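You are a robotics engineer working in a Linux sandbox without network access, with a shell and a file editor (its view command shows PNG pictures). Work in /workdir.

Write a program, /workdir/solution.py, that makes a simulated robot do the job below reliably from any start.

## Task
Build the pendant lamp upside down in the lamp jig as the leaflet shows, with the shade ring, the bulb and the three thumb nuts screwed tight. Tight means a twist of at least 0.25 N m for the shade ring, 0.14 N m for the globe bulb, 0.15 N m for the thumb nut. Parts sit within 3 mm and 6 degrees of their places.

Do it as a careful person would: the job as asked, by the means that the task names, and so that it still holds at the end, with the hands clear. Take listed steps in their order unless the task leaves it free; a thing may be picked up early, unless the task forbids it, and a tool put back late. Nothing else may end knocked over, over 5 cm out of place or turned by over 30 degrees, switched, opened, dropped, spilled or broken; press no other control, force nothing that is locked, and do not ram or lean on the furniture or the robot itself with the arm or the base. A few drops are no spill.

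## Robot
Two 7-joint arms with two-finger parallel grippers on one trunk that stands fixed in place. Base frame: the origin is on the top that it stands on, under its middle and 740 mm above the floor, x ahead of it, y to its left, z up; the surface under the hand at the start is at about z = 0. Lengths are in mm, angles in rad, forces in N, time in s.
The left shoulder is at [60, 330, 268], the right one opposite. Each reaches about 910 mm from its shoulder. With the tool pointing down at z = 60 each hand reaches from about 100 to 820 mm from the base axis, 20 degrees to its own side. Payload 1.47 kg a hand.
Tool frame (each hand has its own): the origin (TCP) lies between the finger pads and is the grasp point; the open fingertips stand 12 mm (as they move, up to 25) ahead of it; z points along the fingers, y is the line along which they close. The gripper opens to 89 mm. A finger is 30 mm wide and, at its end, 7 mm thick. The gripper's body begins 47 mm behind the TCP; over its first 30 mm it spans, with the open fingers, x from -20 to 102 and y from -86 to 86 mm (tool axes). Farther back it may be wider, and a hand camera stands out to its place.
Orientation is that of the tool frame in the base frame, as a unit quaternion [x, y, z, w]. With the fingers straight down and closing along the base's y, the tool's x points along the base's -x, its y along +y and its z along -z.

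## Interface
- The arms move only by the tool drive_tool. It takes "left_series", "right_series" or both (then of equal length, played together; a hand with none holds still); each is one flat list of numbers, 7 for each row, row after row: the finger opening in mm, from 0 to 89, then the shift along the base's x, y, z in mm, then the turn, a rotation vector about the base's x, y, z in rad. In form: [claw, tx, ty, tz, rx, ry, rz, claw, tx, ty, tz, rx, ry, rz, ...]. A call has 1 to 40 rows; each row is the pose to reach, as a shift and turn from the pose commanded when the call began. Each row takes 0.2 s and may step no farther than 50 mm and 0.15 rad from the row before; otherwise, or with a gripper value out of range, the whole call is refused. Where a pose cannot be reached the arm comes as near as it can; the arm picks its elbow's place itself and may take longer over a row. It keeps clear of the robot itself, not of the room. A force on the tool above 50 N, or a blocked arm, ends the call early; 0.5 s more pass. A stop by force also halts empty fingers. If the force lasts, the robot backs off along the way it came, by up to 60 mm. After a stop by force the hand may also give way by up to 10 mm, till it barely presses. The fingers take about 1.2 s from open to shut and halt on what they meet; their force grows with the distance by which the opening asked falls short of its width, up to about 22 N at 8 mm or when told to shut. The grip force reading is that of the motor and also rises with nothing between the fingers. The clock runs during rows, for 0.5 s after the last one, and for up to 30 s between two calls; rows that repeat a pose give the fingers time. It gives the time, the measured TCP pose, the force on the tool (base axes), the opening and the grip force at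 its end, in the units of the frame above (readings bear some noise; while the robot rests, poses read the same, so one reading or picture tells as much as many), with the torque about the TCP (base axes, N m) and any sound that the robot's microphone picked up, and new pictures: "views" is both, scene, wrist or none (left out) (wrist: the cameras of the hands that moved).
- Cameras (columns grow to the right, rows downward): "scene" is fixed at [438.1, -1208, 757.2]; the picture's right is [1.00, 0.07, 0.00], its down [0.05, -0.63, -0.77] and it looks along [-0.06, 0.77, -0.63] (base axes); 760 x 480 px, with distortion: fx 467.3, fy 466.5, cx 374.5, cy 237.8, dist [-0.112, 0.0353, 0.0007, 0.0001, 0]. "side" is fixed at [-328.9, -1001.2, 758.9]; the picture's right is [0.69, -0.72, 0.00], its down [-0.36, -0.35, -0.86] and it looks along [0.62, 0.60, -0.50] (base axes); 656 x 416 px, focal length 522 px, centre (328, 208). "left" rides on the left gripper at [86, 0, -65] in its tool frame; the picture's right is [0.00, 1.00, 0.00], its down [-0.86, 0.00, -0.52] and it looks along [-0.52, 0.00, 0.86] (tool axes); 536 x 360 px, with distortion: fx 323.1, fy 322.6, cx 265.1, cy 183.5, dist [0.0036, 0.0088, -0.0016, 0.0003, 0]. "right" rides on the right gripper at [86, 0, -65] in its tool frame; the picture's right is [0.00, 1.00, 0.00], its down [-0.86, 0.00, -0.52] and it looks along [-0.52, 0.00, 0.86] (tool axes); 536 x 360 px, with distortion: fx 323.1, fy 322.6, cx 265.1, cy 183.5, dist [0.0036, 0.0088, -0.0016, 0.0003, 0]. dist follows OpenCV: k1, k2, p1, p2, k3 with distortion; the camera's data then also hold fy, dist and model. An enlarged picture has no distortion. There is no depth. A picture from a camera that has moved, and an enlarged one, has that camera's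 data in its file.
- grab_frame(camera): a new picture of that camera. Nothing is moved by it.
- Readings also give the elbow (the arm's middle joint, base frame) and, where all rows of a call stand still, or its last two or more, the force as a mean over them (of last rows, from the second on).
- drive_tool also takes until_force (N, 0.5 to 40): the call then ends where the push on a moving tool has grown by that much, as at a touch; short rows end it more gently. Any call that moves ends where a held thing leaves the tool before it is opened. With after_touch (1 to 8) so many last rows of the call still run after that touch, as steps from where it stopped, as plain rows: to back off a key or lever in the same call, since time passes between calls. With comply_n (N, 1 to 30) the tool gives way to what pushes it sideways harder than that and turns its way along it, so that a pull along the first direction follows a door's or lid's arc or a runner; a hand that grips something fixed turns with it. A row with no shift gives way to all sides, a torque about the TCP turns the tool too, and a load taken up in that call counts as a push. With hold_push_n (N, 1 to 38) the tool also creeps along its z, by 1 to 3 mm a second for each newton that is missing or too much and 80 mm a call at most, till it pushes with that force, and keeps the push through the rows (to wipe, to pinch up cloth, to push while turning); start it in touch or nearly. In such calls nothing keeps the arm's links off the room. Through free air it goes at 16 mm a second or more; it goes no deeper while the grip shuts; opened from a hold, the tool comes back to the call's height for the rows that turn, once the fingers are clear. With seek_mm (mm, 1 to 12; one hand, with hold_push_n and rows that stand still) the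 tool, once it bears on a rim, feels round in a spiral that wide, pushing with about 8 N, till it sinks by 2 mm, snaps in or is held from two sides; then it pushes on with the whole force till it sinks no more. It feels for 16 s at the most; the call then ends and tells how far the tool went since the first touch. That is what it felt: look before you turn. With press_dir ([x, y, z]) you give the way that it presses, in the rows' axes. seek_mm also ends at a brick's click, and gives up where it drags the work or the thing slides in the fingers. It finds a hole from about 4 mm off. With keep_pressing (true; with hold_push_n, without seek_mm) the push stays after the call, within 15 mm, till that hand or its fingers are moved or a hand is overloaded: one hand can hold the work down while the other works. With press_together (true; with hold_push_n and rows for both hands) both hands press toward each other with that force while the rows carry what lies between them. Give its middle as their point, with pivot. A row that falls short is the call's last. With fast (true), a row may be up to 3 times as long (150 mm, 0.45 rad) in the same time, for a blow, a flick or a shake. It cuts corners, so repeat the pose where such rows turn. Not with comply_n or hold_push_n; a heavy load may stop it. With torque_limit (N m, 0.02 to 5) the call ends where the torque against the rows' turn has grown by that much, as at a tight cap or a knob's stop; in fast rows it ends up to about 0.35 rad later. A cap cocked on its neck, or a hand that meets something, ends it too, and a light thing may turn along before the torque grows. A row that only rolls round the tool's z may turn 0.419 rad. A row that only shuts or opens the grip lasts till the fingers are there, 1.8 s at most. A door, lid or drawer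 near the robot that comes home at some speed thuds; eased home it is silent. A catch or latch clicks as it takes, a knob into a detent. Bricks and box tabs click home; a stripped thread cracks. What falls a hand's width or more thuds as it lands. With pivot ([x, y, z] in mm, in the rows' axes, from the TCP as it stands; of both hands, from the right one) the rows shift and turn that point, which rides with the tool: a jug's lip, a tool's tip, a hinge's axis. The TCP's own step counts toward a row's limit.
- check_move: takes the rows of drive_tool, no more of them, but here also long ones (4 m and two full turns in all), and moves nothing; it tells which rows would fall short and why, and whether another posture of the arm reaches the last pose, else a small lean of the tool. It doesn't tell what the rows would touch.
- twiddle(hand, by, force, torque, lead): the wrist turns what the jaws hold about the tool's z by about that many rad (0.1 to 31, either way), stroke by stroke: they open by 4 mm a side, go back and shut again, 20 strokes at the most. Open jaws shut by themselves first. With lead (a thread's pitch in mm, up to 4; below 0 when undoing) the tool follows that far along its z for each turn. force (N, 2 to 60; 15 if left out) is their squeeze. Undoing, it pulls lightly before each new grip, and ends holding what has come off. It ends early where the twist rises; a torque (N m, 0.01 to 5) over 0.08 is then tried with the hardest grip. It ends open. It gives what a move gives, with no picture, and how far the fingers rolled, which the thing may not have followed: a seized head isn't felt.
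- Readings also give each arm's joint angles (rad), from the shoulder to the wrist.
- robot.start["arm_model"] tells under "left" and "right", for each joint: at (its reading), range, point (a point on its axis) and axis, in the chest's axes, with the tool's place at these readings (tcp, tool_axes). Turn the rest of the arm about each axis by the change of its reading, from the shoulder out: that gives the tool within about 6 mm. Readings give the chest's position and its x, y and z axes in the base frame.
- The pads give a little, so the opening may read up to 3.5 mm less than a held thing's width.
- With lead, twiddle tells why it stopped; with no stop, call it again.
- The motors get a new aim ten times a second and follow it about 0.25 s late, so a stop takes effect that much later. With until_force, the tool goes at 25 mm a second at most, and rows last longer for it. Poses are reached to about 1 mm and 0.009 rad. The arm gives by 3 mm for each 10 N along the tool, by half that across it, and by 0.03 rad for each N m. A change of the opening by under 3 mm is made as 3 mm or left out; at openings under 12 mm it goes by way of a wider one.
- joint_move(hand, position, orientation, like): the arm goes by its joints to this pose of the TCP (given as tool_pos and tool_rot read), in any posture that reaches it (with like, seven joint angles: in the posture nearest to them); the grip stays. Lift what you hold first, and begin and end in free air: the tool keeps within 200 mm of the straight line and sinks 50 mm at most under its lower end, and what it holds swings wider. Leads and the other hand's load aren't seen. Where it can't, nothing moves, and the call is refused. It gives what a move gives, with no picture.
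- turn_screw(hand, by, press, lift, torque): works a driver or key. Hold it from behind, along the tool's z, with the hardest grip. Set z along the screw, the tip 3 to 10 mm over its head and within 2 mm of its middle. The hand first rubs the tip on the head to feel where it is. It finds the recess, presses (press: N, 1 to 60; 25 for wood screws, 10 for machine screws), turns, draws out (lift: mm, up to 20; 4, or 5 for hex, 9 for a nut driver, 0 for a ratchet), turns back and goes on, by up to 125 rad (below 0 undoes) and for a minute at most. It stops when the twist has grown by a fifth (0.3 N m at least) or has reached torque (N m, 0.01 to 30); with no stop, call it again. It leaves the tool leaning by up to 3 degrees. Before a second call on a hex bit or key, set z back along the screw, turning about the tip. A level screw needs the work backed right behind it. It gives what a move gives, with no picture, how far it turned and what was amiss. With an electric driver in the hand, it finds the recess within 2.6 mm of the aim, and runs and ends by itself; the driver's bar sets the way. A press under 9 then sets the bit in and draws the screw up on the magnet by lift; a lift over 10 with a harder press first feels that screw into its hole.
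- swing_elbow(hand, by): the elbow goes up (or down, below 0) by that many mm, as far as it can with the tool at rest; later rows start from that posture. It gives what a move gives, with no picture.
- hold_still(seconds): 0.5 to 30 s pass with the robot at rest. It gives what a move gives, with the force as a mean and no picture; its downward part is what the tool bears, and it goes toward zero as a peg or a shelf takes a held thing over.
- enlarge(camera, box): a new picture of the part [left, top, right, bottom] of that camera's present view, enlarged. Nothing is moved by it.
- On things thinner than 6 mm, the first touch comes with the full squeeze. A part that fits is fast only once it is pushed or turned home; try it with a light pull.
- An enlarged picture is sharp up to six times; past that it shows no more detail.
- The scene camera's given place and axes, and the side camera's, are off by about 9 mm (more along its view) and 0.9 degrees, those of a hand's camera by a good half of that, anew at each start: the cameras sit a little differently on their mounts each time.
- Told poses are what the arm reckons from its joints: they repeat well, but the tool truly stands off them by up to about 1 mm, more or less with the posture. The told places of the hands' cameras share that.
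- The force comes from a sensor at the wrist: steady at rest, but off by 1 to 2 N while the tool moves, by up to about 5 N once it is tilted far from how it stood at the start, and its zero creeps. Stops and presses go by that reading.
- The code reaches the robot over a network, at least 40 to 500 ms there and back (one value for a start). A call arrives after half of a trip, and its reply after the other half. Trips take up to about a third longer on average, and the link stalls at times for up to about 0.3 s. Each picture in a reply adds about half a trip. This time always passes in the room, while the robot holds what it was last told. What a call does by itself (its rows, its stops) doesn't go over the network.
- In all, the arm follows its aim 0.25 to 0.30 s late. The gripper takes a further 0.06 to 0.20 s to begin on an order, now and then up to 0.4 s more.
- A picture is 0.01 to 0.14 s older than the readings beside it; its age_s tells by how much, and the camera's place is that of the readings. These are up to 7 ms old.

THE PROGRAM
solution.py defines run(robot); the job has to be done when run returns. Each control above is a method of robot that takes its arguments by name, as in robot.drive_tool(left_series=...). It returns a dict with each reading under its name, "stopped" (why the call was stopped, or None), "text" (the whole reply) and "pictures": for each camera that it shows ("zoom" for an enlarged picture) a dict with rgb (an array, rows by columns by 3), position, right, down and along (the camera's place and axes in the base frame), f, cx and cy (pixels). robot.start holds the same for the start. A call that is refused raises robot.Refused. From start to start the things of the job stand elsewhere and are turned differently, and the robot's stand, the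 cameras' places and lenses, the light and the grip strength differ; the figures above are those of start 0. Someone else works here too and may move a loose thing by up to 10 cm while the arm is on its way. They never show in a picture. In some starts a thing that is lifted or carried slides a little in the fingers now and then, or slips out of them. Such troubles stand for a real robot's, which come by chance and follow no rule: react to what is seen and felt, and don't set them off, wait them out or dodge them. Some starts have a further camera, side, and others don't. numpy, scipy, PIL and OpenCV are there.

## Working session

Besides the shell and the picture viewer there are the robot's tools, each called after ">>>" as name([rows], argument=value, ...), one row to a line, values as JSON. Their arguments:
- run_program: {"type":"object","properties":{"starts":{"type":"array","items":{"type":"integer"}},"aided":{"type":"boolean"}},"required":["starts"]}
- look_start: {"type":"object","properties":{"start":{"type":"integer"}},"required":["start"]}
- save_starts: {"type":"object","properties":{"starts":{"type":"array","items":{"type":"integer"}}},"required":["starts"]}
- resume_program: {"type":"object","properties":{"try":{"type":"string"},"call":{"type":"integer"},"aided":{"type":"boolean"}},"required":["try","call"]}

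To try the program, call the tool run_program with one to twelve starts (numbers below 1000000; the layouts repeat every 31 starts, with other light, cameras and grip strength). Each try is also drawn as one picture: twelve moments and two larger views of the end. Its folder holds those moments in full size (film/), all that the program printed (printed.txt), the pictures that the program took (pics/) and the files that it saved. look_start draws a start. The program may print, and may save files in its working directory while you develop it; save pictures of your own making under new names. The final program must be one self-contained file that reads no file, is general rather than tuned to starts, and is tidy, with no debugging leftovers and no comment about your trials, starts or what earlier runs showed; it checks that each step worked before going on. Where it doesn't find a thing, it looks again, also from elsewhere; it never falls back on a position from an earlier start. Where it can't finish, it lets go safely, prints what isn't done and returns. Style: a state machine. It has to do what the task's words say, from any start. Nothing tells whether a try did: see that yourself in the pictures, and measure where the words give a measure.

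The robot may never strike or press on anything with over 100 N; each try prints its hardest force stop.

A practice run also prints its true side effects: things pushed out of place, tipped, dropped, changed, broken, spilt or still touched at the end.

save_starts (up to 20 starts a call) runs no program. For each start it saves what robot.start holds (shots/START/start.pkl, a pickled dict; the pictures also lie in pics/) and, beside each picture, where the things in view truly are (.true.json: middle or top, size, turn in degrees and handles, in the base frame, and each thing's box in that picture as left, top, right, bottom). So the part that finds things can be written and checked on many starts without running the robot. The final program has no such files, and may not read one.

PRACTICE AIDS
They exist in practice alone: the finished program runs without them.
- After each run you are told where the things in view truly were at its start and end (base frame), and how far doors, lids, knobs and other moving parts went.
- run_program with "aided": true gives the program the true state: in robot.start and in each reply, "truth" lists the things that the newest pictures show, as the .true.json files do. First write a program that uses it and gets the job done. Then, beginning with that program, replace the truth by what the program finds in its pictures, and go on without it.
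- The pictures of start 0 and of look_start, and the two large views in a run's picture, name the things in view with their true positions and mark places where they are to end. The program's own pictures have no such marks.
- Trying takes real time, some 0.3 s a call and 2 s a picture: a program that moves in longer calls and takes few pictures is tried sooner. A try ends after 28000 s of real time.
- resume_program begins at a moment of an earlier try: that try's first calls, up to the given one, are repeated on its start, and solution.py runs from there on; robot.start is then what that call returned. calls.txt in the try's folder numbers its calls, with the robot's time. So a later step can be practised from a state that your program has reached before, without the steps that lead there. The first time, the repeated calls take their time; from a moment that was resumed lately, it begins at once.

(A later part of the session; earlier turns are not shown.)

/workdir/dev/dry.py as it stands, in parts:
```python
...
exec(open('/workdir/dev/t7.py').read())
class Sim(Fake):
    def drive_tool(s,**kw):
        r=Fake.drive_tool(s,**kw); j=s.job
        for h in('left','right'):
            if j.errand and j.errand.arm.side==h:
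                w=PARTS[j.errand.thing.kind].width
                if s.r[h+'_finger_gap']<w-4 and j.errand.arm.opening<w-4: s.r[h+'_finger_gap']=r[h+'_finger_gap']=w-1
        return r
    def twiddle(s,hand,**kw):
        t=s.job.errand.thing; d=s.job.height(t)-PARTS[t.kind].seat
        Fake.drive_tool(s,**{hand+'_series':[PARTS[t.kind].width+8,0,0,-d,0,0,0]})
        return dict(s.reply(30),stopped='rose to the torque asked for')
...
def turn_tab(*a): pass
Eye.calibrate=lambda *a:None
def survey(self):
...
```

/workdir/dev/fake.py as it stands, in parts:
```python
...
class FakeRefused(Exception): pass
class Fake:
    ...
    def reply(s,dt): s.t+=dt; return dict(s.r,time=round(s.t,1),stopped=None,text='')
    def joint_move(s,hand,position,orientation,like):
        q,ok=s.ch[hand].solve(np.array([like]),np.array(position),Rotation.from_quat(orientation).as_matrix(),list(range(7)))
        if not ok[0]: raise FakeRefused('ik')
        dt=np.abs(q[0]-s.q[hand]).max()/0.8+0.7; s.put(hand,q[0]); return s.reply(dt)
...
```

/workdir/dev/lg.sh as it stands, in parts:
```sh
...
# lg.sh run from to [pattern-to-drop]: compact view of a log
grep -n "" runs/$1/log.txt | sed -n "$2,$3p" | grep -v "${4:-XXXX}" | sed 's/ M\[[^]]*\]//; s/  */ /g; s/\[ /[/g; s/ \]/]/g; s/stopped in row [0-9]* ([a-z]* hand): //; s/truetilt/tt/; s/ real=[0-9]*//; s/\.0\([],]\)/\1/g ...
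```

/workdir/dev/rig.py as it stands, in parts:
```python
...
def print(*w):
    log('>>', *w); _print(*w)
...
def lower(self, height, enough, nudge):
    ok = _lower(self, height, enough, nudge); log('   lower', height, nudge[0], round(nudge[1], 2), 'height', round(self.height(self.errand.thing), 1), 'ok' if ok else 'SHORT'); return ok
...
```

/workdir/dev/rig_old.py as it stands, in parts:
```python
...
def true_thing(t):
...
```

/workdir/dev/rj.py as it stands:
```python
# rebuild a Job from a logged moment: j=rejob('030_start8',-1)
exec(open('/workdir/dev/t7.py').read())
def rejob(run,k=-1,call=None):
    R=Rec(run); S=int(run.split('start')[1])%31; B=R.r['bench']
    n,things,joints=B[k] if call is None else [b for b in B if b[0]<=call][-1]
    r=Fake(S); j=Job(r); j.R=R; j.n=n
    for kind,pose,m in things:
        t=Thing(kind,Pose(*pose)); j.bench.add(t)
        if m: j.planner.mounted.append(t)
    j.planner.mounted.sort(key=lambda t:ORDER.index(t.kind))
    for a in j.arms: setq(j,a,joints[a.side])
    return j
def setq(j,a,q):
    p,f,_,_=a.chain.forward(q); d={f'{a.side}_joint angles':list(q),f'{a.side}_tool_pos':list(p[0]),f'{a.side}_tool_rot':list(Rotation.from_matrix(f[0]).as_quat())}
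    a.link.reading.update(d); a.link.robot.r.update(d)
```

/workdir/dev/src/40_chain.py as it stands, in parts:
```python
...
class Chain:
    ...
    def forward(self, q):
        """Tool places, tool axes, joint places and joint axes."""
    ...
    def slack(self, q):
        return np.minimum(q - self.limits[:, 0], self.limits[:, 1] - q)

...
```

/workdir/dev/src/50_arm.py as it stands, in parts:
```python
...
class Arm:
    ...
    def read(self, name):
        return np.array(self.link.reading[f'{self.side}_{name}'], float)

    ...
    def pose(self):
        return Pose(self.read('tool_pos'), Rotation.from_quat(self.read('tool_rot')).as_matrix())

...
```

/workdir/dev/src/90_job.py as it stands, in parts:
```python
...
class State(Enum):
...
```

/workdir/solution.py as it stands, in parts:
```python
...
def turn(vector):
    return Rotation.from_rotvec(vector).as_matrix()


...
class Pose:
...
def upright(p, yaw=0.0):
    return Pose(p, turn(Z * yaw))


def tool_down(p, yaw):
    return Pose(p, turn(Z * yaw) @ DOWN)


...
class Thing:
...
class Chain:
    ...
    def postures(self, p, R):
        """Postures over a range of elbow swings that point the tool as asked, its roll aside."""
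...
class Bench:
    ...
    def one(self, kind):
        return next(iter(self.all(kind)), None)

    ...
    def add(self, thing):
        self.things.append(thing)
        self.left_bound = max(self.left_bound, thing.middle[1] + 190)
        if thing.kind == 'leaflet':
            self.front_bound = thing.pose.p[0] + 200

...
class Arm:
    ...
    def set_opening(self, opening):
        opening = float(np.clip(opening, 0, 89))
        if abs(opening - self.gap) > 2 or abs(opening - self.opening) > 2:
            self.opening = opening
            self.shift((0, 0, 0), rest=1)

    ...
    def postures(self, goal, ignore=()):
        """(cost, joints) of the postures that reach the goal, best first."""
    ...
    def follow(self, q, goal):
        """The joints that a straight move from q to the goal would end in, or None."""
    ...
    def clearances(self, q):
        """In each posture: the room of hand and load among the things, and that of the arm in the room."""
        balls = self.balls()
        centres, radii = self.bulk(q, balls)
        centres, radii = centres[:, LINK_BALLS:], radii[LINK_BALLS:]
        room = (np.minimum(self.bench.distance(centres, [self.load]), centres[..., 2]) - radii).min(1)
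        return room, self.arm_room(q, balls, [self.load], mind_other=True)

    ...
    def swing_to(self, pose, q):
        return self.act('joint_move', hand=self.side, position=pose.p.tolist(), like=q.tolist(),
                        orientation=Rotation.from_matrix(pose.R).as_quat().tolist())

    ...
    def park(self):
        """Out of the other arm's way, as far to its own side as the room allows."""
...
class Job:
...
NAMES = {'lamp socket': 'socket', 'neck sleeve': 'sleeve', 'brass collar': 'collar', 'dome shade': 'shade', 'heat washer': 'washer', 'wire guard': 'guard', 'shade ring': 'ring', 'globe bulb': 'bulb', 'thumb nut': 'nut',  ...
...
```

```bash
cd /workdir && for s in 0 4 5 10 15 19 26; do echo "== $s"; grep -n -B2 -A2 REFUSED runs/030_start$s/log.txt | sed 's/ F\[.*\] g/ g/; s/refused: it found no way there; nothing moved//; s/  */ /g; s/real=[0-9]*//; s/joint_move//' | cut -c1-90 | awk '{printf "%s | ", $0} /^--/{print ""}'; echo; done; cat dev/fake.py
```

```text
== 0
304-SET_ASIDE t=337.1   | 305- #261 338.3 drive r p[408.5,-92.5,188.1] g37.7  | 306: REFUSED  right [200.9 -27.3 82.9]  | 307- #262 342.9 joint r p[201.0,-27.0,82.7] g37.7  | 308- #263 343.7 drive r p[200.5,-27.3,60.5] g37.7  | -- | 
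327- fit45@278 (0.42, 325) 0.42 moved [-0.5 1.8 2.4] socket [ 198.3 -104.2 69.6] tilt 93.6 | 328- #279 373.0 drive r p[201.7,-38.5,85.2] g38.1  | 329: REFUSED  right [ 404.9 -124.8 165.6]  | 330: REFUSED  right [ 404.9 -124.8 165.6]  | 331- #280 374.5 drive r p[203.8,-4.0,112.7] g38.1  | 332: REFUSED  right [ 405.3 -134.1 165.6]  | 333: REFUSED  right [ 405.3 -134.1 165.6]  | 334->> ALIGN: the right hand finds no way | 335-RECOVER t=374.5   | -- | 
382- fit46@318 (0.45, 342) 0.45 moved [ 0.1 0.7 -2. ] socket [336. 260.6 67.7] tilt 94.9 E | 383- #319 453.9 drive r p[278.9,201.2,100.1] g37.7  | 384: REFUSED  right [ 405.4 -119.8 181.6]  | 385: REFUSED  right [ 405.4 -119.8 181.6]  | 386- #320 455.6 drive r p[279.3,201.2,190.7] g37.7  | 387- #321 459.4 joint r p[404.6,-139.4,196.7] g37.7  | -- | 
880-ALIGN t=1089.9   | 881- #682 1092.3 drive l p[179.8,-133.6,279.3] g45.9  | 882: REFUSED  left [ 405. -126. 287.7]  | 883: REFUSED  left [ 405. -126. 272.7]  | 884: REFUSED  left [ 406. -126.2 272.7]  | 885: REFUSED  left [ 406. -126.2 257.7]  | 886: REFUSED  left [ 407. -126.6 257.7]  | 887: REFUSED  left [ 407. -126.6 257.7]  | 888: REFUSED  left [ 407.8 -127.3 257.7]  | 889: REFUSED  left [ 407.8 -127.3 242.7]  | 890->> ALIGN: the left hand finds no way | 891-RECOVER t=1092.3   | 
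== 4
611-APPROACH t=1017.5  left bulb spot=None | 612- #472 1019.9 drive l p[242.1,-80.6,65.9] g63.5  | 613: REFUSED  left [242.6 -86.1 81. ]  | 614-PLAN t=1019.9   | 615-APPROACH t=1019.9  left bulb spot=[278.7 4.2 12.1] | 
== 5
36- fit0@46 (0.49, 316) 0.49 moved [ 0.2 -0.1 0.8] socket [ 328. -210.4 40.1] tilt 1.1 ERR | 37- #47 121.1 drive l p[320.2,-206.7,165.5] g37.4  | 38: REFUSED  left [ 409.3 -123.9 179.8]  | 39- #48 123.0 drive l p[319.9,-206.8,180.7] g37.4  | 40: REFUSED  left [ 409.3 -123.9 194.8]  | 41- #49 126.3 joint l p[402.9,-137.4,179.9] g37.4  | 42- fit1@50 (0.45, 316) 0.46 moved [-0.2 -0.4 0.3] socket [ 406. -131.2 100.2] tilt 0.3 ER | -- | 
436-ALIGN t=771.7   | 437- #331 774.3 drive r p[363.8,-363.7,265.8] g45.8  | 438: REFUSED  right [ 406.4 -126.5 350. ]  | 439: REFUSED  right [ 405.5 -125.9 350. ]  | 440: REFUSED  right [ 407. -127.4 350. ]  | 441: REFUSED  right [ 404.6 -125.5 350. ]  | 442: REFUSED  right [ 403.5 -125.4 350. ]  | 443: REFUSED  right [ 407.4 -128.3 350. ]  | 444: REFUSED  right [ 400.7 -126.6 350. ]  | 445: REFUSED  right [ 400.1 -127.4 350. ]  | 446->> ALIGN: the right hand finds no way | 447-RECOVER t=774.3   | 
== 10
58-ALIGN t=161.8   | 59- fit0@65 (0.44, 344) 0.44 moved [ 0.1 -0.2 -1.5] socket [293.8 196.1 68. ] tilt 94.4 ER | 60: REFUSED  right [ 395.7 -129.1 179. ]  | 61: REFUSED  right [ 395.7 -129.1 179. ]  | 62- #66 165.9 drive r p[238.4,137.6,192.5] g37.5  | 63- #67 169.6 joint r p[416.2,-131.0,193.9] g37.5  | 
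== 15
595-ALIGN t=870.9   | 596- #455 874.2 drive r p[280.6,-332.8,293.8] g46.0  | 597: REFUSED  right [ 399.9 -131. 303.4]  | 598->> ALIGN: the right hand finds no way | 599-RECOVER t=874.2   | 600- #456 876.7 drive r p[280.6,-332.1,313.9] g46.0  | 601-SET_ASIDE t=876.7   | 602: REFUSED  right [ 280.7 -333.2 99.7]  | 603: REFUSED  right [ 280.7 -333.2 99.7]  | 604- #457 881.6 joint r p[180.9,-124.4,174.2] g46.0  | 605- #458 883.8 drive r p[180.9,-124.6,85.4] g46.0  | -- | 
624-ALIGN t=909.9   | 625- #474 913.4 drive r p[180.5,-124.9,264.4] g46.0  | 626: REFUSED  right [227.1 -45.5 350.1]  | 627: REFUSED  right [227.2 -45.5 350.1]  | 628: REFUSED  right [227.2 -45.5 350.1]  | 629: REFUSED  right [227.2 -45.5 350.1]  | 630: REFUSED  right [227.2 -45.5 350.1]  | 631: REFUSED  right [227.2 -45.5 350.1]  | 632: REFUSED  right [227.2 -45.5 350.1]  | 633: REFUSED  right [227.2 -45.5 350.1]  | 634->> ALIGN: the right hand finds no way | 635-FINISH t=913.4   | 
== 19
105-SET_ASIDE t=213.1   | 106- #90 214.1 drive r p[358.4,-216.8,107.6] g38.1  | 107: REFUSED  right [359.1 141.6 110.3]  | 108- #91 215.1 drive r p[358.8,-217.0,122.8] g38.1  | 109: REFUSED  right [359.1 141.6 110.3]  | 110- #92 216.1 drive r p[359.2,-216.7,137.6] g38.1  | 111- #93 217.9 joint r p[199.3,-498.3,126.0] g38.1  | -- | 
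156-ALIGN t=292.0   | 157- fit0@131 (0.5, 329) 0.5 moved [-0.2 -0.1 -1.2] socket [391.8 141.9 67.1] tilt 94.2 ER | 158: REFUSED  right [ 396.9 -126.9 179.6]  | 159- #132 294.2 drive r p[311.1,141.3,174.0] g38.1  | 160- #133 297.6 joint r p[414.0,-132.6,179.6] g38.1  | 
== 26
474-ALIGN t=679.8   | 475- #361 683.2 drive l p[240.9,139.3,264.2] g46.0  | 476: REFUSED  left [287.3 90.8 350. ]  | 477: REFUSED  left [287.1 90.7 350. ]  | 478: REFUSED  left [287.1 90.7 350. ]  | 479: REFUSED  left [287.1 90.7 350. ]  | 480: REFUSED  left [287.1 90.7 350. ]  | 481: REFUSED  left [287.1 90.7 350. ]  | 482- #362 688.2 drive l p[242.6,63.8,312.2] g46.0  | 483- #363 689.8 drive l p[243.0,63.4,418.2] g46.0  | 484: REFUSED  left [406.8 314.5 408.5]  | 485: REFUSED  left [405.7 314.3 273.5]  | 486->> ALIGN: the left hand finds no way | 487-RECOVER t=689.8   | -- | 
510- #381 719.3 drive l p[203.9,24.0,117.9] g46.0  | 511- #382 722.0 drive l p[204.1,24.1,419.6] g46.0  | 512: REFUSED  left [401.9 316.5 408.4]  | 513- #383 726.0 joint l p[402.8,316.3,258.1] g46.0  | 514- #384 726.8 drive l p[402.5,315.2,243.0] g46.0  | 
# kinematic stand-in for the robot (planning checks only)
class FakeRefused(Exception): pass
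class Fake:
    Refused=FakeRefused
    def __init__(s,start):
        s.start=pickle.load(open(f'/workdir/shots/{start}/start.pkl','rb')); s.r=dict(s.start)
        chest=Pose(s.r['chest position'],np.array(s.r['chest axes']).T)
        s.ch={h:Chain(s.r['arm_model'][h],chest) for h in('left','right')}; s.q={h:np.array(s.r[h+'_joint angles']) for h in s.ch}; s.t=0; s.watch=None
        for h in s.ch: s.put(h,s.q[h])
    def put(s,h,q):
        s.q[h]=q; p,R,_,_=s.ch[h].forward(q)
        s.r[h+'_tool_pos']=p[0].round(1).tolist(); s.r[h+'_tool_rot']=Rotation.from_matrix(R[0]).as_quat().tolist(); s.r[h+'_joint angles']=q.tolist()
    def reply(s,dt): s.t+=dt; return dict(s.r,time=round(s.t,1),stopped=None,text='')
    def joint_move(s,hand,position,orientation,like):
        q,ok=s.ch[hand].solve(np.array([like]),np.array(position),Rotation.from_quat(orientation).as_matrix(),list(range(7)))
        if not ok[0]: raise FakeRefused('ik')
        dt=np.abs(q[0]-s.q[hand]).max()/0.8+0.7; s.put(hand,q[0]); return s.reply(dt)
    def drive_tool(s,left_series=None,right_series=None,**kw):
        for h,ser in(('left',left_series),('right',right_series)):
            if ser is None: continue
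            p,R,_,_=s.ch[h].forward(s.q[h]); rows=np.reshape(ser,(-1,7))
            for row in rows:
                q,ok=s.ch[h].solve(s.q[h][None],p[0]+row[1:4],turn(row[4:])@R[0],list(range(7)))
                if not ok[0]: print('FAKE: falls short',h,p[0]+row[1:4])
                s.put(h,q[0]); s.r[h+'_finger_gap']=min(row[0],88.8)
        return s.reply(0.2*len(rows)+0.5)
    def twiddle(s,**kw): return s.reply(5)
```

```bash
cd /workdir && cat > /tmp/a.py <<'EOF'
exec(open('/workdir/dev/rj.py').read())
_d=open('/workdir/dev/dry.py').read(); exec(_d[_d.index('class Sim'):_d.index('Eye.calibrate')])
def replay(run,call,refuse,states=4):
    j=rejob(run,call=call); r=j.left.link.robot; r.__class__=Sim; r.job=j; cnt=[0]
    for a in j.arms:
        a.parked=a.pose.p[2]>360
    def jm(hand,position,orientation,like):
        a=j.left if hand=='left' else j.right; q0=r.q[hand]; q1=np.array(like); k=cnt[0]; cnt[0]+=1
        sh=np.linspace(0,1,30)[:,None]; q=q0+(q1-q0)*sh; pl,fr,_,_=a.chain.forward(q)
        dev=np.linalg.norm(pl-pl[0]-(pl[-1]-pl[0])*sh,axis=1).max(); sink=pl[[0,-1],2].min()-pl[:,2].min()
        print('  ',k,'REF' if k in refuse else 'ok ',hand[0],np.round(position),'q0',q0.round(2),'q1',q1.round(2),f'dev {dev:.0f} sink {sink:.0f} slack {a.chain.slack(q1[None]).min():.2f}')
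        if k in refuse: raise FakeRefused('x')
        return Fake.joint_move(r,hand,position,orientation,like)
    r.joint_move=jm; st=State.PLAN; print(run,call)
    for _ in range(states):
        try: st=getattr(j,st.name.lower())()
        except Trouble as e: print('   T',e); break
replay('030_start0',672,range(1,9))
replay('030_start5',325,range(1,9))
replay('030_start26',355,range(1,7))
replay('030_start5',40,(2,3))
print(j if 0 else '', rejob('030_start0').left.chain.limits.T)
EOF
python3 /tmp/a.py
```

```text
030_start0 672
   0 ok  l [183. -66. 350.] q0 [ 0.46  0.09  0.19  1.58 -0.02  1.48 -2.49] q1 [ 1.27 -0.21  0.    1.92  0.    1.44 -1.87] dev 27 sink 0 slack 1.18
   1 REF l [461.  30. 350.] q0 [ 1.27 -0.21  0.    1.92  0.    1.44 -1.87] q1 [ 0.17  0.09  0.5   1.59 -0.04  1.47 -2.47] dev 28 sink 1 slack 0.59
   2 REF l [459. 350. 370.] q0 [ 1.27 -0.21  0.    1.92  0.    1.44 -1.87] q1 [-0.05 -0.26  0.    1.9   0.    1.5  -1.88] dev 86 sink 0 slack 1.17
   3 REF l [459. 350. 370.] q0 [ 1.27 -0.21  0.    1.92  0.    1.44 -1.87] q1 [-0.05 -0.26  0.    1.9   0.    1.5  -1.62] dev 86 sink 0 slack 1.26
   4 REF l [459. 350. 370.] q0 [ 1.27 -0.21  0.    1.92  0.    1.44 -1.87] q1 [-0.05 -0.26  0.    1.9   0.    1.5  -2.14] dev 86 sink 0 slack 0.91
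   5 REF l [459. 350. 370.] q0 [ 1.27 -0.21  0.    1.92  0.    1.44 -1.87] q1 [-0.05 -0.26  0.    1.9   0.    1.5  -1.36] dev 86 sink 0 slack 1.26
   6 REF l [459. 350. 370.] q0 [ 1.27 -0.21  0.    1.92  0.    1.44 -1.87] q1 [-0.05 -0.26  0.    1.9   0.    1.5  -2.41] dev 86 sink 0 slack 0.65
   7 REF l [459. 350. 370.] q0 [ 1.27 -0.21  0.    1.92  0.    1.44 -1.87] q1 [ 0.25 -0.27 -0.25  1.9  -0.06  1.5  -1.82] dev 85 sink 0 slack 1.23
   8 REF l [459. 350. 370.] q0 [ 1.27 -0.21  0.    1.92  0.    1.44 -1.87] q1 [-0.05 -0.26  0.    1.9   0.    1.5  -1.1 ] dev 86 sink 0 slack 1.26
   9 ok  l [459. 350. 370.] q0 [ 1.27 -0.21  0.    1.92  0.    1.44 -1.87] q1 [ 0.25 -0.27 -0.25  1.9  -0.06  1.5  -2.08] dev 85 sink 0 slack 0.97
   10 ok  r [183. -67. 267.] q0 [-1.03 -0.17  0.71  1.89  0.11  1.38  2.79] q1 [ 0.16  0.92  1.59  1.78 -0.48  2.38 -2.6 ] dev 128 sink 33 slack 0.45
030_start5 325
   0 ok  r [ 371. -357.  114.] q0 [ 1.26 -0.55 -1.07  2.13 -0.49  1.33 -2.75] q1 [-0.09 -0.36 -0.    2.76 -0.    0.74 -0.88] dev 41 sink 0 slack 0.40
030_start26 355
   0 ok  l [243.  71. 237.] q0 [-0.83 -0.66  0.47  2.31  0.28  1.44  2.65] q1 [ 0.11  0.97  1.53  1.75 -0.65  2.4  -2.75] dev 56 sink 8 slack 0.30
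   1 REF l [287.  91. 350.] q0 [-0.18  0.91  1.72  1.97 -0.59  2.4  -2.77] q1 [ 1.13  0.19  0.    1.63 -0.45  2.24  2.62] dev 68 sink 31 slack 0.43
   2 REF l [287.  91. 350.] q0 [-0.18  0.91  1.72  1.97 -0.59  2.4  -2.77] q1 [ 1.13  0.19  0.    1.63 -0.45  2.24  2.62] dev 68 sink 31 slack 0.43
   3 REF l [287.  91. 350.] q0 [-0.18  0.91  1.72  1.97 -0.59  2.4  -2.77] q1 [ 1.13  0.19  0.    1.63 -0.45  2.24  2.62] dev 68 sink 31 slack 0.43
   4 REF l [287.  91. 350.] q0 [-0.18  0.91  1.72  1.97 -0.59  2.4  -2.77] q1 [ 1.01 -0.3   0.    1.99 -0.26  1.71 -0.78] dev 86 sink 44 slack 1.17
   5 REF l [287.  91. 350.] q0 [-0.18  0.91  1.72  1.97 -0.59  2.4  -2.77] q1 [ 0.96 -0.25  0.    1.93 -0.2   1.77 -0.57] dev 84 sink 41 slack 1.23
   6 REF l [407. 315. 408.] q0 [ 0.31  0.75  1.54  1.25 -0.54  2.79 -2.88] q1 [ 0.24 -0.27  0.03  1.81 -0.31  1.79 -1.04] dev 91 sink 44 slack 1.31
   7 ok  l [407. 315. 258.] q0 [ 0.31  0.75  1.54  1.25 -0.54  2.79 -2.88] q1 [-0.02 -0.3   0.24  2.26 -0.25  1.37 -0.99] dev 89 sink 0 slack 0.90
030_start5 40
   0 ok  l [ 274. -180.  138.] q0 [ 0.7  -0.22 -0.02  2.02 -0.    1.34 -2.46] q1 [ 1.2   0.2   0.06  2.23 -1.34  0.49 -1.25] dev 97 sink 0 slack 0.93
   1 ok  l [ 410. -124.  180.] q0 [ 1.12  0.23  0.07  2.09 -1.17  0.48 -1.5 ] q1 [ 0.71  0.34 -0.03  1.88  0.9   1.02  1.19] dev 80 sink 42 slack 1.28
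 [[-3.05 -2.02 -3.05 -0.05 -3.05 -1.66 -3.05]
 [ 3.05  2.06  3.05  3.16  3.05  3.11  3.05]]
```

```bash
cd /workdir && sed -n '/^NAMES =/,/^def setup/p' dev/rig_old.py | head -40; cat > dev/e12.py <<'EOF'
import pickle,time
EOF
sed -n '/^NAMES =/,/^def setup/p' dev/rig_old.py | grep -v "^def setup" >> dev/e12.py; cat >> dev/e12.py <<'EOF'
def run(robot):
    j=Job(robot); seed=int(abs(robot.start['left_tool_pos'][0])*10); rnd=np.random.default_rng(seed); t0=time.time()
    for t in robot.start['truth']:
        if t['name'] in NAMES: j.bench.add(true_thing(t))
    j.bench.add(Thing('jig',upright((405,-130,0),np.pi/2)))
    if not j.bench.one('leaflet'): j.bench.add(Thing('leaflet',upright((560,-150,0))))
    a=j.arms[seed%2]; a.other.park(); sg=1 if a.side=='left' else -1; D=[]; ok=0
    a.set_opening(46)
    while ok<45 and len(D)<260 and time.time()-t0<1000:
        p=np.array([rnd.uniform(160,500),sg*rnd.uniform(-250,500),rnd.uniform(130,400)])
        sl=0 if rnd.random()<0.25 else np.radians(rnd.choice([21,27,42,58,rnd.uniform(10,65)]))
        R=turn(Z*rnd.uniform(0,7))@turn(Y*sl)@tool_down((0,0,0),0 if rnd.random()<0.7 and sl else rnd.uniform(0,7)).R
        if sl and R[2,0]<-0.3 and rnd.random()<0.8: R=R@turn(Z*np.pi)
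        g=Pose(p,R); ps=a.postures(g)
        if not ps: continue
        q1=ps[rnd.integers(min(5,len(ps)))][1]; q1=a.follow(q1,g)
        if q1 is None: continue
        q0=a.joints; sh=np.linspace(0,1,int(4+np.abs(q1-q0).max()/0.04))[:,None]; q=q0+(q1-q0)*sh; pl,fr,_,_=a.chain.forward(q)
        dev=np.linalg.norm(pl-pl[0]-(pl[-1]-pl[0])*sh,axis=1).max(); sink=pl[[0,-1],2].min()-pl[:,2].min()
        if dev>230 or sink>65 or (dev<60 and sink<5 and rnd.random()<0.6): continue
        room,free=a.clearances(q)
        if room.min()<30 or free.min()<min(10,free[0]-3,max(free[-1]-3,0)): continue
        p0=a.pose.p; st=a.swing_to(g,q1); ok+=not st
        D.append(dict(side=a.side,q0=q0,q1=q1,p0=p0,goal=(g.p,g.R),st=st,q=a.joints,other=a.other.joints,time=a.link.reading['time'],text=a.link.reading['text'][:400] if not st else ''))
        pickle.dump((D,robot.start['arm_model'],robot.start['chest position'],robot.start['chest axes']),open('jm.pkl','wb'))
        if st and not st.startswith('refused'): print(st); break
    print(a.side,ok,len(D))
EOF
cat dev/src/*.py dev/e12.py > solution.py && cat > /tmp/s.py <<'EOF'
import pickle,json,glob,os
os.chdir('/tmp'); exec(open('/workdir/solution.py').read()); exec(open('/workdir/dev/fake.py').read())
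f=Fake(0); th={}
for x in glob.glob('/workdir/shots/0/pics/*.true.json'):
    for t in json.load(open(x))['things']: th[t['name'],tuple(t['centre'])]=t
f.start['truth']=list(th.values()); t=time.time(); run(f); print(time.time()-t)
EOF
python3 /tmp/s.py
```

```text
NAMES = {'lamp socket': 'socket', 'neck sleeve': 'sleeve', 'brass collar': 'collar', 'dome shade': 'shade', 'heat washer': 'washer', 'wire guard': 'guard', 'shade ring': 'ring', 'globe bulb': 'bulb', 'thumb nut': 'nut', 'socket block': 'block', 'washer rest': 'rest', 'lamp leaflet': 'leaflet'}
def true_thing(t):
    k = NAMES[t['name']]; c = np.array(t['centre']); yaw = np.radians(t['yaw'])
    if k == 'leaflet':
        return Thing(k, upright(c * (1, 1, 0) - 96.5 * heading(yaw + np.pi / 2), yaw + np.pi / 2))
    if k in ('shade', 'guard'):
        yaw += np.pi / 2; c = c - heading(yaw) * (10 if k == 'guard' else 0); c[2] = t['size'][2] / 2 if c[2] < 50 else c[2]
    if t['tilt'] > 20:
        Rm = turn(Z * (yaw + np.pi)) @ turn(Y * np.radians(t['tilt']))
        return Thing(k, Pose(c - Rm[:, 2] * t['size'][2] / 2, Rm))
    return Thing(k, upright(c - Z * t['size'][2] / 2, yaw))
def setup(robot, truth=None):
left 45 45
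1.3597807884216309
```

>>> run_program(starts=[0,1,2,3,5,7,8,10,12,15,17,19], aided=true)

```text
start 0: the program ran to its end; ended at 161 s after 48 calls; force stops 0; side effects: none; picture: runs/031_start0/film.png
truly, at the start (base frame, mm): lamp socket middle [387.0, -407.0, 51.0], turned -43.0 degrees; neck sleeve middle [492.0, -92.0, 16.0], turned -145.0 degrees; brass collar middle [132.0, -182.0, 6.0], turned -63.0 degrees; dome shade middle [530.0, 261.0, 47.0], turned -130.0 degrees; heat washer middle [384.0, -11.0, 17.0], turned -72.0 degrees; wire guard middle [572.0, -631.0, 34.0], turned 39.0 degrees; shade ring middle [241.0, 95.0, 7.0], turned -123.0 degrees; globe bulb middle [311.0, -187.0, 20.0], turned 36.0 degrees; thumb nut middle [345.0, -131.0, 8.0], turned 23.0 degrees; thumb nut middle [319.0, -385.0, 8.0], turned 21.0 degrees; thumb nut middle [483.0, -176.0, 8.0], turned 51.0 degrees; socket block middle [485.0, -310.0, 19.0], turned -90.0 degrees; washer rest middle [384.0, -11.0, 8.0], turned -72.0 degrees; lamp leaflet middle [663.0, -188.0, 133.0], turned -87.0 degrees
truly, at the end (base frame, mm): lamp socket middle [387.0, -407.0, 51.0], turned -43.0 degrees; neck sleeve middle [492.0, -92.0, 16.0], turned -145.0 degrees; brass collar middle [132.0, -182.0, 6.0], turned -63.0 degrees; dome shade middle [530.0, 261.0, 47.0], turned -130.0 degrees; heat washer middle [384.0, -11.0, 17.0], turned -72.0 degrees; wire guard middle [572.0, -631.0, 34.0], turned 39.0 degrees; shade ring middle [241.0, 95.0, 7.0], turned -123.0 degrees; globe bulb middle [311.0, -187.0, 20.0], turned 36.0 degrees; thumb nut middle [345.0, -131.0, 8.0], turned 23.0 degrees; thumb nut middle [319.0, -385.0, 8.0], turned 21.0 degrees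; thumb nut middle [483.0, -176.0, 8.0], turned 51.0 degrees
left 45 46

start 1: the program ran to its end; ended at 149 s after 47 calls; force stops 0; side effects: none; picture: runs/031_start1/film.png
truly, at the start (base frame, mm): lamp socket middle [502.0, -183.0, 51.0], turned -158.0 degrees; neck sleeve middle [327.0, -411.0, 16.0], turned 162.0 degrees; brass collar middle [502.0, -27.0, 6.0], turned 9.0 degrees; dome shade middle [512.0, 290.0, 47.0], turned -158.0 degrees; heat washer middle [382.0, 32.0, 17.0], turned -110.0 degrees; wire guard middle [409.0, -668.0, 34.0], turned -149.0 degrees; shade ring middle [247.0, -192.0, 7.0], turned 172.0 degrees; globe bulb middle [466.0, -468.0, 20.0], turned -167.0 degrees; thumb nut middle [302.0, -75.0, 8.0], turned 166.0 degrees; thumb nut middle [150.0, 46.0, 8.0], turned 26.0 degrees; thumb nut middle [231.0, -323.0, 8.0], turned -87.0 degrees; washer rest middle [382.0, 32.0, 8.0], turned -110.0 degrees; lamp leaflet middle [674.0, -150.0, 133.0], turned -90.0 degrees; socket block middle [485.0, -310.0, 19.0], turned -90.0 degrees
truly, at the end (base frame, mm): lamp socket middle [502.0, -183.0, 51.0], turned -158.0 degrees; neck sleeve middle [327.0, -411.0, 16.0], turned 162.0 degrees; brass collar middle [502.0, -27.0, 6.0], turned 9.0 degrees; dome shade middle [512.0, 290.0, 47.0], turned -158.0 degrees; heat washer middle [382.0, 32.0, 17.0], turned -110.0 degrees; wire guard middle [409.0, -668.0, 34.0], turned -149.0 degrees; shade ring middle [247.0, -192.0, 7.0], turned 172.0 degrees; globe bulb middle [466.0, -468.0, 20.0], turned -167.0 degrees; thumb nut middle [302.0, -75.0, 8.0], turned 166.0 degrees; thumb nut middle [150.0, 46.0, 8.0], turned 26.0 degrees; thumb nut middle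 [231.0, -323.0, 8.0], turned -87.0 degrees; washer rest middle [382.0, 32.0, 8.0], turned -110.0 degrees; socket block middle [485.0, -310.0, 19.0], turned -90.0 degrees; lamp leaflet middle [674.0, -150.0, 133.0], turned -90.0 degrees
left 45 45

start 2: the program ran to its end; ended at 181 s after 49 calls; force stops 0; side effects: none; picture: runs/031_start2/film.png
truly, at the start (base frame, mm): lamp socket middle [512.0, -194.0, 51.0], turned -126.0 degrees; neck sleeve middle [314.0, -227.0, 16.0], turned -125.0 degrees; brass collar middle [163.0, 20.0, 6.0], turned 68.0 degrees; dome shade middle [540.0, 258.0, 47.0], turned -170.0 degrees; heat washer middle [386.0, -6.0, 17.0], turned -76.0 degrees; wire guard middle [512.0, -582.0, 34.0], turned 10.0 degrees; shade ring middle [515.0, -29.0, 7.0], turned 130.0 degrees; globe bulb middle [387.0, -403.0, 20.0], turned -112.0 degrees; thumb nut middle [253.0, 97.0, 8.0], turned -40.0 degrees; thumb nut middle [246.0, -411.0, 8.0], turned -171.0 degrees; thumb nut middle [259.0, -66.0, 8.0], turned -53.0 degrees; socket block middle [485.0, -310.0, 19.0], turned -90.0 degrees; lamp leaflet middle [674.0, -150.0, 133.0], turned -90.0 degrees; washer rest middle [386.0, -6.0, 8.0], turned -76.0 degrees
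truly, at the end (base frame, mm): lamp socket middle [512.0, -194.0, 51.0], turned -126.0 degrees; neck sleeve middle [314.0, -227.0, 16.0], turned -125.0 degrees; brass collar middle [163.0, 20.0, 6.0], turned 68.0 degrees; dome shade middle [540.0, 258.0, 47.0], turned -170.0 degrees; heat washer middle [386.0, -6.0, 17.0], turned -76.0 degrees; wire guard middle [512.0, -582.0, 34.0], turned 10.0 degrees; shade ring middle [515.0, -29.0, 7.0], turned 130.0 degrees; globe bulb middle [387.0, -403.0, 20.0], turned -112.0 degrees; thumb nut middle [253.0, 97.0, 8.0], turned -40.0 degrees; thumb nut middle [246.0, -411.0, 8.0], turned -171.0 degrees; thumb nut middle [259.0, -66.0, 8.0], turned -53.0 degrees; washer rest middle [386.0, -6.0, 8.0], turned -76.0 degrees; lamp leaflet middle [674.0, -150.0, 133.0], turned -90.0 degrees
left 45 47

start 3: the program ran to its end; ended at 164 s after 48 calls; force stops 0; side effects: none; picture: runs/031_start3/film.png
truly, at the start (base frame, mm): lamp socket middle [346.0, -406.0, 51.0], turned -2.0 degrees; neck sleeve middle [465.0, 3.0, 16.0], turned 21.0 degrees; brass collar middle [223.0, -62.0, 6.0], turned -178.0 degrees; dome shade middle [557.0, 316.0, 47.0], turned 140.0 degrees; heat washer middle [329.0, 38.0, 17.0], turned -87.0 degrees; wire guard middle [561.0, -603.0, 34.0], turned -94.0 degrees; shade ring middle [478.0, -99.0, 7.0], turned -64.0 degrees; globe bulb middle [354.0, -219.0, 20.0], turned -21.0 degrees; thumb nut middle [468.0, -179.0, 8.0], turned 81.0 degrees; thumb nut middle [375.0, -334.0, 8.0], turned -17.0 degrees; thumb nut middle [276.0, -122.0, 8.0], turned 36.0 degrees; socket block middle [485.0, -310.0, 19.0], turned -90.0 degrees; washer rest middle [329.0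, 38.0, 8.0], turned -87.0 degrees; lamp leaflet middle [674.0, -150.0, 133.0], turned -90.0 degrees
truly, at the end (base frame, mm): lamp socket middle [346.0, -406.0, 51.0], turned -2.0 degrees; neck sleeve middle [465.0, 3.0, 16.0], turned 21.0 degrees; brass collar middle [223.0, -62.0, 6.0], turned -178.0 degrees; dome shade middle [557.0, 316.0, 47.0], turned 140.0 degrees; heat washer middle [329.0, 38.0, 17.0], turned -87.0 degrees; wire guard middle [561.0, -603.0, 34.0], turned -94.0 degrees; shade ring middle [478.0, -99.0, 7.0], turned -64.0 degrees; globe bulb middle [354.0, -219.0, 20.0], turned -21.0 degrees; thumb nut middle [468.0, -179.0, 8.0], turned 81.0 degrees; thumb nut middle [375.0, -334.0, 8.0], turned -17.0 degrees; thumb nut middle [276.0, -122.0, 8.0], turned 36.0 degrees; washer rest middle [329.0, 38.0, 8.0], turned -87.0 degrees
left 45 46

start 5: the program ran to its end; ended at 202 s after 47 calls; force stops 0; side effects: none; picture: runs/031_start5/film.png
truly, at the start (base frame, mm): lamp socket middle [327.0, -210.0, 51.0], turned 174.0 degrees; neck sleeve middle [198.0, 29.0, 16.0], turned 149.0 degrees; brass collar middle [202.0, -179.0, 6.0], turned 36.0 degrees; dome shade middle [472.0, 285.0, 47.0], turned -3.0 degrees; heat washer middle [381.0, 7.0, 17.0], turned -73.0 degrees; wire guard middle [417.0, -596.0, 34.0], turned 92.0 degrees; shade ring middle [509.0, 54.0, 7.0], turned -92.0 degrees; globe bulb middle [410.0, -338.0, 20.0], turned -19.0 degrees; thumb nut middle [342.0, -132.0, 8.0], turned 98.0 degrees; thumb nut middle [300.0, -393.0, 8.0], turned 118.0 degrees; thumb nut middle [490.0, -112.0, 8.0], turned -99.0 degrees; socket block middle [485.0, -310.0, 19.0], turned -90.0 degrees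; lamp leaflet middle [646.0, -206.0, 133.0], turned -87.0 degrees; washer rest middle [381.0, 7.0, 8.0], turned -73.0 degrees
truly, at the end (base frame, mm): lamp socket middle [327.0, -210.0, 51.0], turned 174.0 degrees; neck sleeve middle [198.0, 29.0, 16.0], turned 149.0 degrees; brass collar middle [202.0, -179.0, 6.0], turned 36.0 degrees; dome shade middle [472.0, 285.0, 47.0], turned -3.0 degrees; heat washer middle [381.0, 7.0, 17.0], turned -73.0 degrees; wire guard middle [417.0, -596.0, 34.0], turned 92.0 degrees; shade ring middle [509.0, 54.0, 7.0], turned -92.0 degrees; globe bulb middle [410.0, -338.0, 20.0], turned -19.0 degrees; thumb nut middle [342.0, -132.0, 8.0], turned 98.0 degrees; thumb nut middle [300.0, -393.0, 8.0], turned 118.0 degrees; thumb nut middle [490.0, -112.0, 8.0], turned -99.0 degrees; washer rest middle [381.0, 7.0, 8.0], turned -73.0 degrees
left 45 45

start 7: the program ran to its end; ended at 180 s after 47 calls; force stops 0; side effects: none; picture: runs/031_start7/film.png
truly, at the start (base frame, mm): lamp socket middle [353.0, -376.0, 51.0], turned 1.0 degrees; neck sleeve middle [211.0, 26.0, 16.0], turned -131.0 degrees; brass collar middle [200.0, -150.0, 6.0], turned -50.0 degrees; dome shade middle [502.0, 248.0, 47.0], turned -93.0 degrees; heat washer middle [359.0, 15.0, 17.0], turned -70.0 degrees; wire guard middle [506.0, -532.0, 34.0], turned 96.0 degrees; shade ring middle [477.0, -119.0, 7.0], turned -71.0 degrees; globe bulb middle [334.0, -200.0, 20.0], turned 0.0 degrees; thumb nut middle [121.0, -181.0, 8.0], turned 180.0 degrees; thumb nut middle [536.0, -24.0, 8.0], turned 7.0 degrees; thumb nut middle [390.0, -267.0, 8.0], turned 70.0 degrees; washer rest middle [359.0, 15.0, 8.0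], turned -70.0 degrees; socket block middle [485.0, -310.0, 19.0], turned -90.0 degrees; lamp leaflet middle [679.0, -145.0, 133.0], turned -89.0 degrees
truly, at the end (base frame, mm): lamp socket middle [353.0, -376.0, 51.0], turned 1.0 degrees; neck sleeve middle [211.0, 26.0, 16.0], turned -131.0 degrees; brass collar middle [200.0, -150.0, 6.0], turned -50.0 degrees; dome shade middle [502.0, 248.0, 47.0], turned -93.0 degrees; heat washer middle [359.0, 15.0, 17.0], turned -70.0 degrees; wire guard middle [506.0, -532.0, 34.0], turned 96.0 degrees; shade ring middle [477.0, -119.0, 7.0], turned -71.0 degrees; globe bulb middle [334.0, -200.0, 20.0], turned 0.0 degrees; thumb nut middle [121.0, -181.0, 8.0], turned 180.0 degrees; thumb nut middle [536.0, -24.0, 8.0], turned 7.0 degrees; thumb nut middle [390.0, -267.0, 8.0], turned 70.0 degrees; washer rest middle [359.0, 15.0, 8.0], turned -70.0 degrees; socket block middle [485.0, -310.0, 19.0], turned -90.0 degrees
right 45 45

start 8: the program ran to its end; ended at 52 s after 14 calls; force stops 0; side effects: none; picture: runs/031_start8/film.png
truly, at the start (base frame, mm): lamp socket middle [494.0, -168.0, 51.0], turned 91.0 degrees; neck sleeve middle [249.0, -326.0, 16.0], turned 140.0 degrees; brass collar middle [220.0, 37.0, 6.0], turned -51.0 degrees; dome shade middle [534.0, 226.0, 47.0], turned 98.0 degrees; heat washer middle [329.0, -9.0, 17.0], turned -72.0 degrees; wire guard middle [537.0, -556.0, 34.0], turned -154.0 degrees; shade ring middle [436.0, 35.0, 7.0], turned 127.0 degrees; globe bulb middle [239.0, -164.0, 20.0], turned 134.0 degrees; thumb nut middle [147.0, -177.0, 8.0], turned -173.0 degrees; thumb nut middle [339.0, -233.0, 8.0], turned 77.0 degrees;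 thumb nut middle [316.0, -456.0, 8.0], turned -93.0 degrees; socket block middle [485.0, -310.0, 19.0], turned -90.0 degrees; washer rest middle [329.0, -9.0, 8.0], turned -72.0 degrees; lamp leaflet middle [674.0, -150.0, 133.0], turned -90.0 degrees
truly, at the end (base frame, mm): lamp socket middle [494.0, -168.0, 51.0], turned 91.0 degrees; neck sleeve middle [249.0, -326.0, 16.0], turned 140.0 degrees; brass collar middle [220.0, 37.0, 6.0], turned -51.0 degrees; dome shade middle [534.0, 226.0, 47.0], turned 98.0 degrees; heat washer middle [329.0, -9.0, 17.0], turned -72.0 degrees; wire guard middle [537.0, -556.0, 34.0], turned -154.0 degrees; shade ring middle [436.0, 35.0, 7.0], turned 127.0 degrees; globe bulb middle [239.0, -164.0, 20.0], turned 134.0 degrees; thumb nut middle [147.0, -177.0, 8.0], turned -173.0 degrees; thumb nut middle [339.0, -233.0, 8.0], turned 77.0 degrees; thumb nut middle [316.0, -456.0, 8.0], turned -93.0 degrees; washer rest middle [329.0, -9.0, 8.0], turned -72.0 degrees
stopped (left hand): the arm was blocked (forearm on something outside); the commanded pose is now the measured one
left 11 12

start 10: the program ran to its end; ended at 187 s after 47 calls; force stops 0; side effects: none; picture: runs/031_start10/film.png
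truly, at the start (base frame, mm): lamp socket middle [527.0, -205.0, 23.0], turned -114.0 degrees; neck sleeve middle [439.0, 38.0, 16.0], turned -3.0 degrees; brass collar middle [304.0, -277.0, 6.0], turned -16.0 degrees; dome shade middle [480.0, 237.0, 47.0], turned 79.0 degrees; heat washer middle [261.0, -98.0, 17.0], turned -113.0 degrees; wire guard middle [515.0, -561.0, 34.0], turned -5.0 degrees; shade ring middle [280.0, 9.0, 7.0], turned 51.0 degrees; globe bulb middle [361.0, -397.0, 20.0], turned -23.0 degrees; thumb nut middle [243.0, -475.0, 8.0], turned -30.0 degrees; thumb nut middle [529.0, -136.0, 8.0], turned 168.0 degrees; thumb nut middle [175.0, -384.0, 8.0], turned -30.0 degrees; lamp leaflet middle [672.0, -168.0, 133.0], turned -89.0 degrees; socket block middle [485.0, -312.0, 19.0], turned -91.0 degrees; washer rest middle [261.0, -98.0, 8.0], turned -113.0 degrees
truly, at the end (base frame, mm): lamp socket middle [527.0, -205.0, 23.0], turned -114.0 degrees; neck sleeve middle [439.0, 38.0, 16.0], turned -3.0 degrees; brass collar middle [304.0, -277.0, 6.0], turned -16.0 degrees; dome shade middle [480.0, 237.0, 47.0], turned 79.0 degrees; heat washer middle [261.0, -98.0, 17.0], turned -113.0 degrees; wire guard middle [515.0, -561.0, 34.0], turned -5.0 degrees; shade ring middle [280.0, 9.0, 7.0], turned 51.0 degrees; globe bulb middle [361.0, -397.0, 20.0], turned -23.0 degrees; thumb nut middle [243.0, -475.0, 8.0], turned -30.0 degrees; thumb nut middle [529.0, -136.0, 8.0], turned 168.0 degrees; thumb nut middle [175.0, -384.0, 8.0], turned -30.0 degrees; socket block middle [485.0, -312.0, 19.0], turned -91.0 degrees
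right 45 45

start 12: the program ran to its end; ended at 177 s after 49 calls; force stops 0; side effects: none; picture: runs/031_start12/film.png
truly, at the start (base frame, mm): lamp socket middle [257.0, -343.0, 51.0], turned -154.0 degrees; neck sleeve middle [180.0, -88.0, 16.0], turned 162.0 degrees; brass collar middle [279.0, -138.0, 6.0], turned -99.0 degrees; dome shade middle [457.0, 285.0, 47.0], turned -135.0 degrees; heat washer middle [377.0, 26.0, 17.0], turned -102.0 degrees; wire guard middle [510.0, -548.0, 34.0], turned -12.0 degrees; shade ring middle [482.0, -185.0, 7.0], turned 174.0 degrees; globe bulb middle [284.0, -236.0, 20.0], turned 90.0 degrees; thumb nut middle [241.0, 20.0, 8.0], turned 131.0 degrees; thumb nut middle [340.0, -368.0, 8.0], turned 82.0 degrees; thumb nut middle [327.0, -495.0, 8.0], turned -5.0 degrees; washer rest middle [377.0, 26.0, 8.0], turned -102.0 degrees; lamp leaflet middle [659.0, -133.0, 133.0], turned -95.0 degrees; socket block middle [485.0, -310.0, 19.0], turned -90.0 degrees
truly, at the end (base frame, mm): lamp socket middle [257.0, -343.0, 51.0], turned -154.0 degrees; neck sleeve middle [180.0, -88.0, 16.0], turned 162.0 degrees; brass collar middle [279.0, -138.0, 6.0], turned -99.0 degrees; dome shade middle [457.0, 285.0, 47.0], turned -135.0 degrees; heat washer middle [377.0, 26.0, 17.0], turned -102.0 degrees; wire guard middle [510.0, -548.0, 34.0], turned -12.0 degrees; shade ring middle [482.0, -185.0, 7.0], turned 174.0 degrees; globe bulb middle [284.0, -236.0, 20.0], turned 90.0 degrees; thumb nut middle [241.0, 20.0, 8.0], turned 131.0 degrees; thumb nut middle [340.0, -368.0, 8.0], turned 82.0 degrees; thumb nut middle [327.0, -495.0, 8.0], turned -5.0 degrees; washer rest middle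 [377.0, 26.0, 8.0], turned -102.0 degrees
left 45 47

start 15: the program ran to its end; ended at 179 s after 47 calls; force stops 0; side effects: none; picture: runs/031_start15/film.png
truly, at the start (base frame, mm): lamp socket middle [556.0, -132.0, 24.0], turned -7.0 degrees; neck sleeve middle [315.0, -146.0, 16.0], turned -167.0 degrees; brass collar middle [367.0, -272.0, 6.0], turned -90.0 degrees; dome shade middle [432.0, 283.0, 47.0], turned -94.0 degrees; heat washer middle [271.0, -31.0, 17.0], turned -82.0 degrees; wire guard middle [289.0, -583.0, 34.0], turned -107.0 degrees; shade ring middle [313.0, 86.0, 7.0], turned -109.0 degrees; globe bulb middle [246.0, -300.0, 20.0], turned 154.0 degrees; thumb nut middle [433.0, 8.0, 8.0], turned -156.0 degrees; thumb nut middle [321.0, -409.0, 8.0], turned -106.0 degrees; thumb nut middle [546.0, -417.0, 8.0], turned 116.0 degrees; socket block middle [487.0, -295.0, 19.0], turned -91.0 degrees; lamp leaflet middle [674.0, -150.0, 133.0], turned -90.0 degrees; washer rest middle [271.0, -31.0, 8.0], turned -82.0 degrees
truly, at the end (base frame, mm): lamp socket middle [556.0, -132.0, 24.0], turned -7.0 degrees; neck sleeve middle [315.0, -146.0, 16.0], turned -167.0 degrees; brass collar middle [367.0, -272.0, 6.0], turned -90.0 degrees; dome shade middle [432.0, 283.0, 47.0], turned -94.0 degrees; heat washer middle [271.0, -31.0, 17.0], turned -82.0 degrees; wire guard middle [289.0, -583.0, 34.0], turned -107.0 degrees; shade ring middle [313.0, 86.0, 7.0], turned -109.0 degrees; globe bulb middle [246.0, -300.0, 20.0], turned 154.0 degrees; thumb nut middle [433.0, 8.0, 8.0], turned -156.0 degrees; thumb nut middle [321.0, -409.0, 8.0], turned -106.0 degrees; thumb nut middle [546.0, -417.0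, 8.0], turned 116.0 degrees; socket block middle [487.0, -295.0, 19.0], turned -91.0 degrees; washer rest middle [271.0, -31.0, 8.0], turned -82.0 degrees
right 45 45

start 17: the program ran to its end; ended at 168 s after 47 calls; force stops 0; side effects: none; picture: runs/031_start17/film.png
truly, at the start (base frame, mm): lamp socket middle [256.0, -99.0, 51.0], turned 152.0 degrees; neck sleeve middle [390.0, -246.0, 16.0], turned -166.0 degrees; brass collar middle [506.0, -77.0, 6.0], turned -47.0 degrees; dome shade middle [524.0, 282.0, 47.0], turned 130.0 degrees; heat washer middle [318.0, 9.0, 17.0], turned -60.0 degrees; wire guard middle [609.0, -553.0, 34.0], turned -113.0 degrees; shade ring middle [267.0, 155.0, 7.0], turned -25.0 degrees; globe bulb middle [287.0, -297.0, 20.0], turned 70.0 degrees; thumb nut middle [191.0, -102.0, 8.0], turned 118.0 degrees; thumb nut middle [331.0, -143.0, 8.0], turned -122.0 degrees; thumb nut middle [471.0, -184.0, 8.0], turned 132.0 degrees; socket block middle [485.0, -310.0, 19.0], turned -90.0 degrees; washer rest middle [318.0, 9.0, 8.0], turned -60.0 degrees; lamp leaflet middle [674.0, -158.0, 133.0], turned -89.0 degrees
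truly, at the end (base frame, mm): lamp socket middle [256.0, -99.0, 51.0], turned 152.0 degrees; neck sleeve middle [390.0, -246.0, 16.0], turned -166.0 degrees; brass collar middle [506.0, -77.0, 6.0], turned -47.0 degrees; dome shade middle [524.0, 282.0, 47.0], turned 130.0 degrees; heat washer middle [318.0, 9.0, 17.0], turned -60.0 degrees; wire guard middle [609.0, -553.0, 34.0], turned -113.0 degrees; shade ring middle [267.0, 155.0, 7.0], turned -25.0 degrees; globe bulb middle [287.0, -297.0, 20.0], turned 70.0 degrees; thumb nut middle [191.0, -102.0, 8.0], turned 118.0 degrees; thumb nut middle [331.0, -143.0, 8.0], turned -122.0 degrees; thumb nut middle [471.0, -184.0, 8.0], turned 132.0 degrees; socket block middle [485.0, -310.0, 19.0], turned -90.0 degrees; washer rest middle [318.0, 9.0, 8.0], turned -60.0 degrees
right 45 45

start 19: the program ran to its end; ended at 181 s after 47 calls; force stops 0; side effects: none; picture: runs/031_start19/film.png
truly, at the start (base frame, mm): lamp socket middle [365.0, -210.0, 23.0], turned 60.0 degrees; neck sleeve middle [194.0, -142.0, 16.0], turned -36.0 degrees; brass collar middle [223.0, 133.0, 6.0], turned 8.0 degrees; dome shade middle [456.0, 327.0, 47.0], turned -97.0 degrees; heat washer middle [374.0, 3.0, 17.0], turned -87.0 degrees; wire guard middle [391.0, -513.0, 34.0], turned -179.0 degrees; shade ring middle [485.0, -77.0, 7.0], turned 153.0 degrees; globe bulb middle [278.0, -318.0, 20.0], turned 27.0 degrees; thumb nut middle [310.0, -231.0, 8.0], turned 137.0 degrees; thumb nut middle [476.0, 3.0, 8.0], turned 58.0 degrees; thumb nut middle [255.0, -31.0, 8.0], turned -21.0 degrees; washer rest middle [374.0, 3.0, 8.0], turned -87.0 degrees; socket block middle [483.0, -299.0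, 19.0], turned -62.0 degrees; lamp leaflet middle [661.0, -123.0, 133.0], turned -90.0 degrees
truly, at the end (base frame, mm): lamp socket middle [365.0, -210.0, 23.0], turned 60.0 degrees; neck sleeve middle [194.0, -142.0, 16.0], turned -36.0 degrees; brass collar middle [223.0, 133.0, 6.0], turned 8.0 degrees; dome shade middle [456.0, 327.0, 47.0], turned -97.0 degrees; heat washer middle [374.0, 3.0, 17.0], turned -87.0 degrees; wire guard middle [391.0, -513.0, 34.0], turned -179.0 degrees; shade ring middle [485.0, -77.0, 7.0], turned 153.0 degrees; globe bulb middle [278.0, -318.0, 20.0], turned 27.0 degrees; thumb nut middle [310.0, -231.0, 8.0], turned 137.0 degrees; thumb nut middle [476.0, 3.0, 8.0], turned 58.0 degrees; thumb nut middle [255.0, -31.0, 8.0], turned -21.0 degrees; washer rest middle [374.0, 3.0, 8.0], turned -87.0 degrees; lamp leaflet middle [661.0, -123.0, 133.0], turned -90.0 degrees
left 45 45
```

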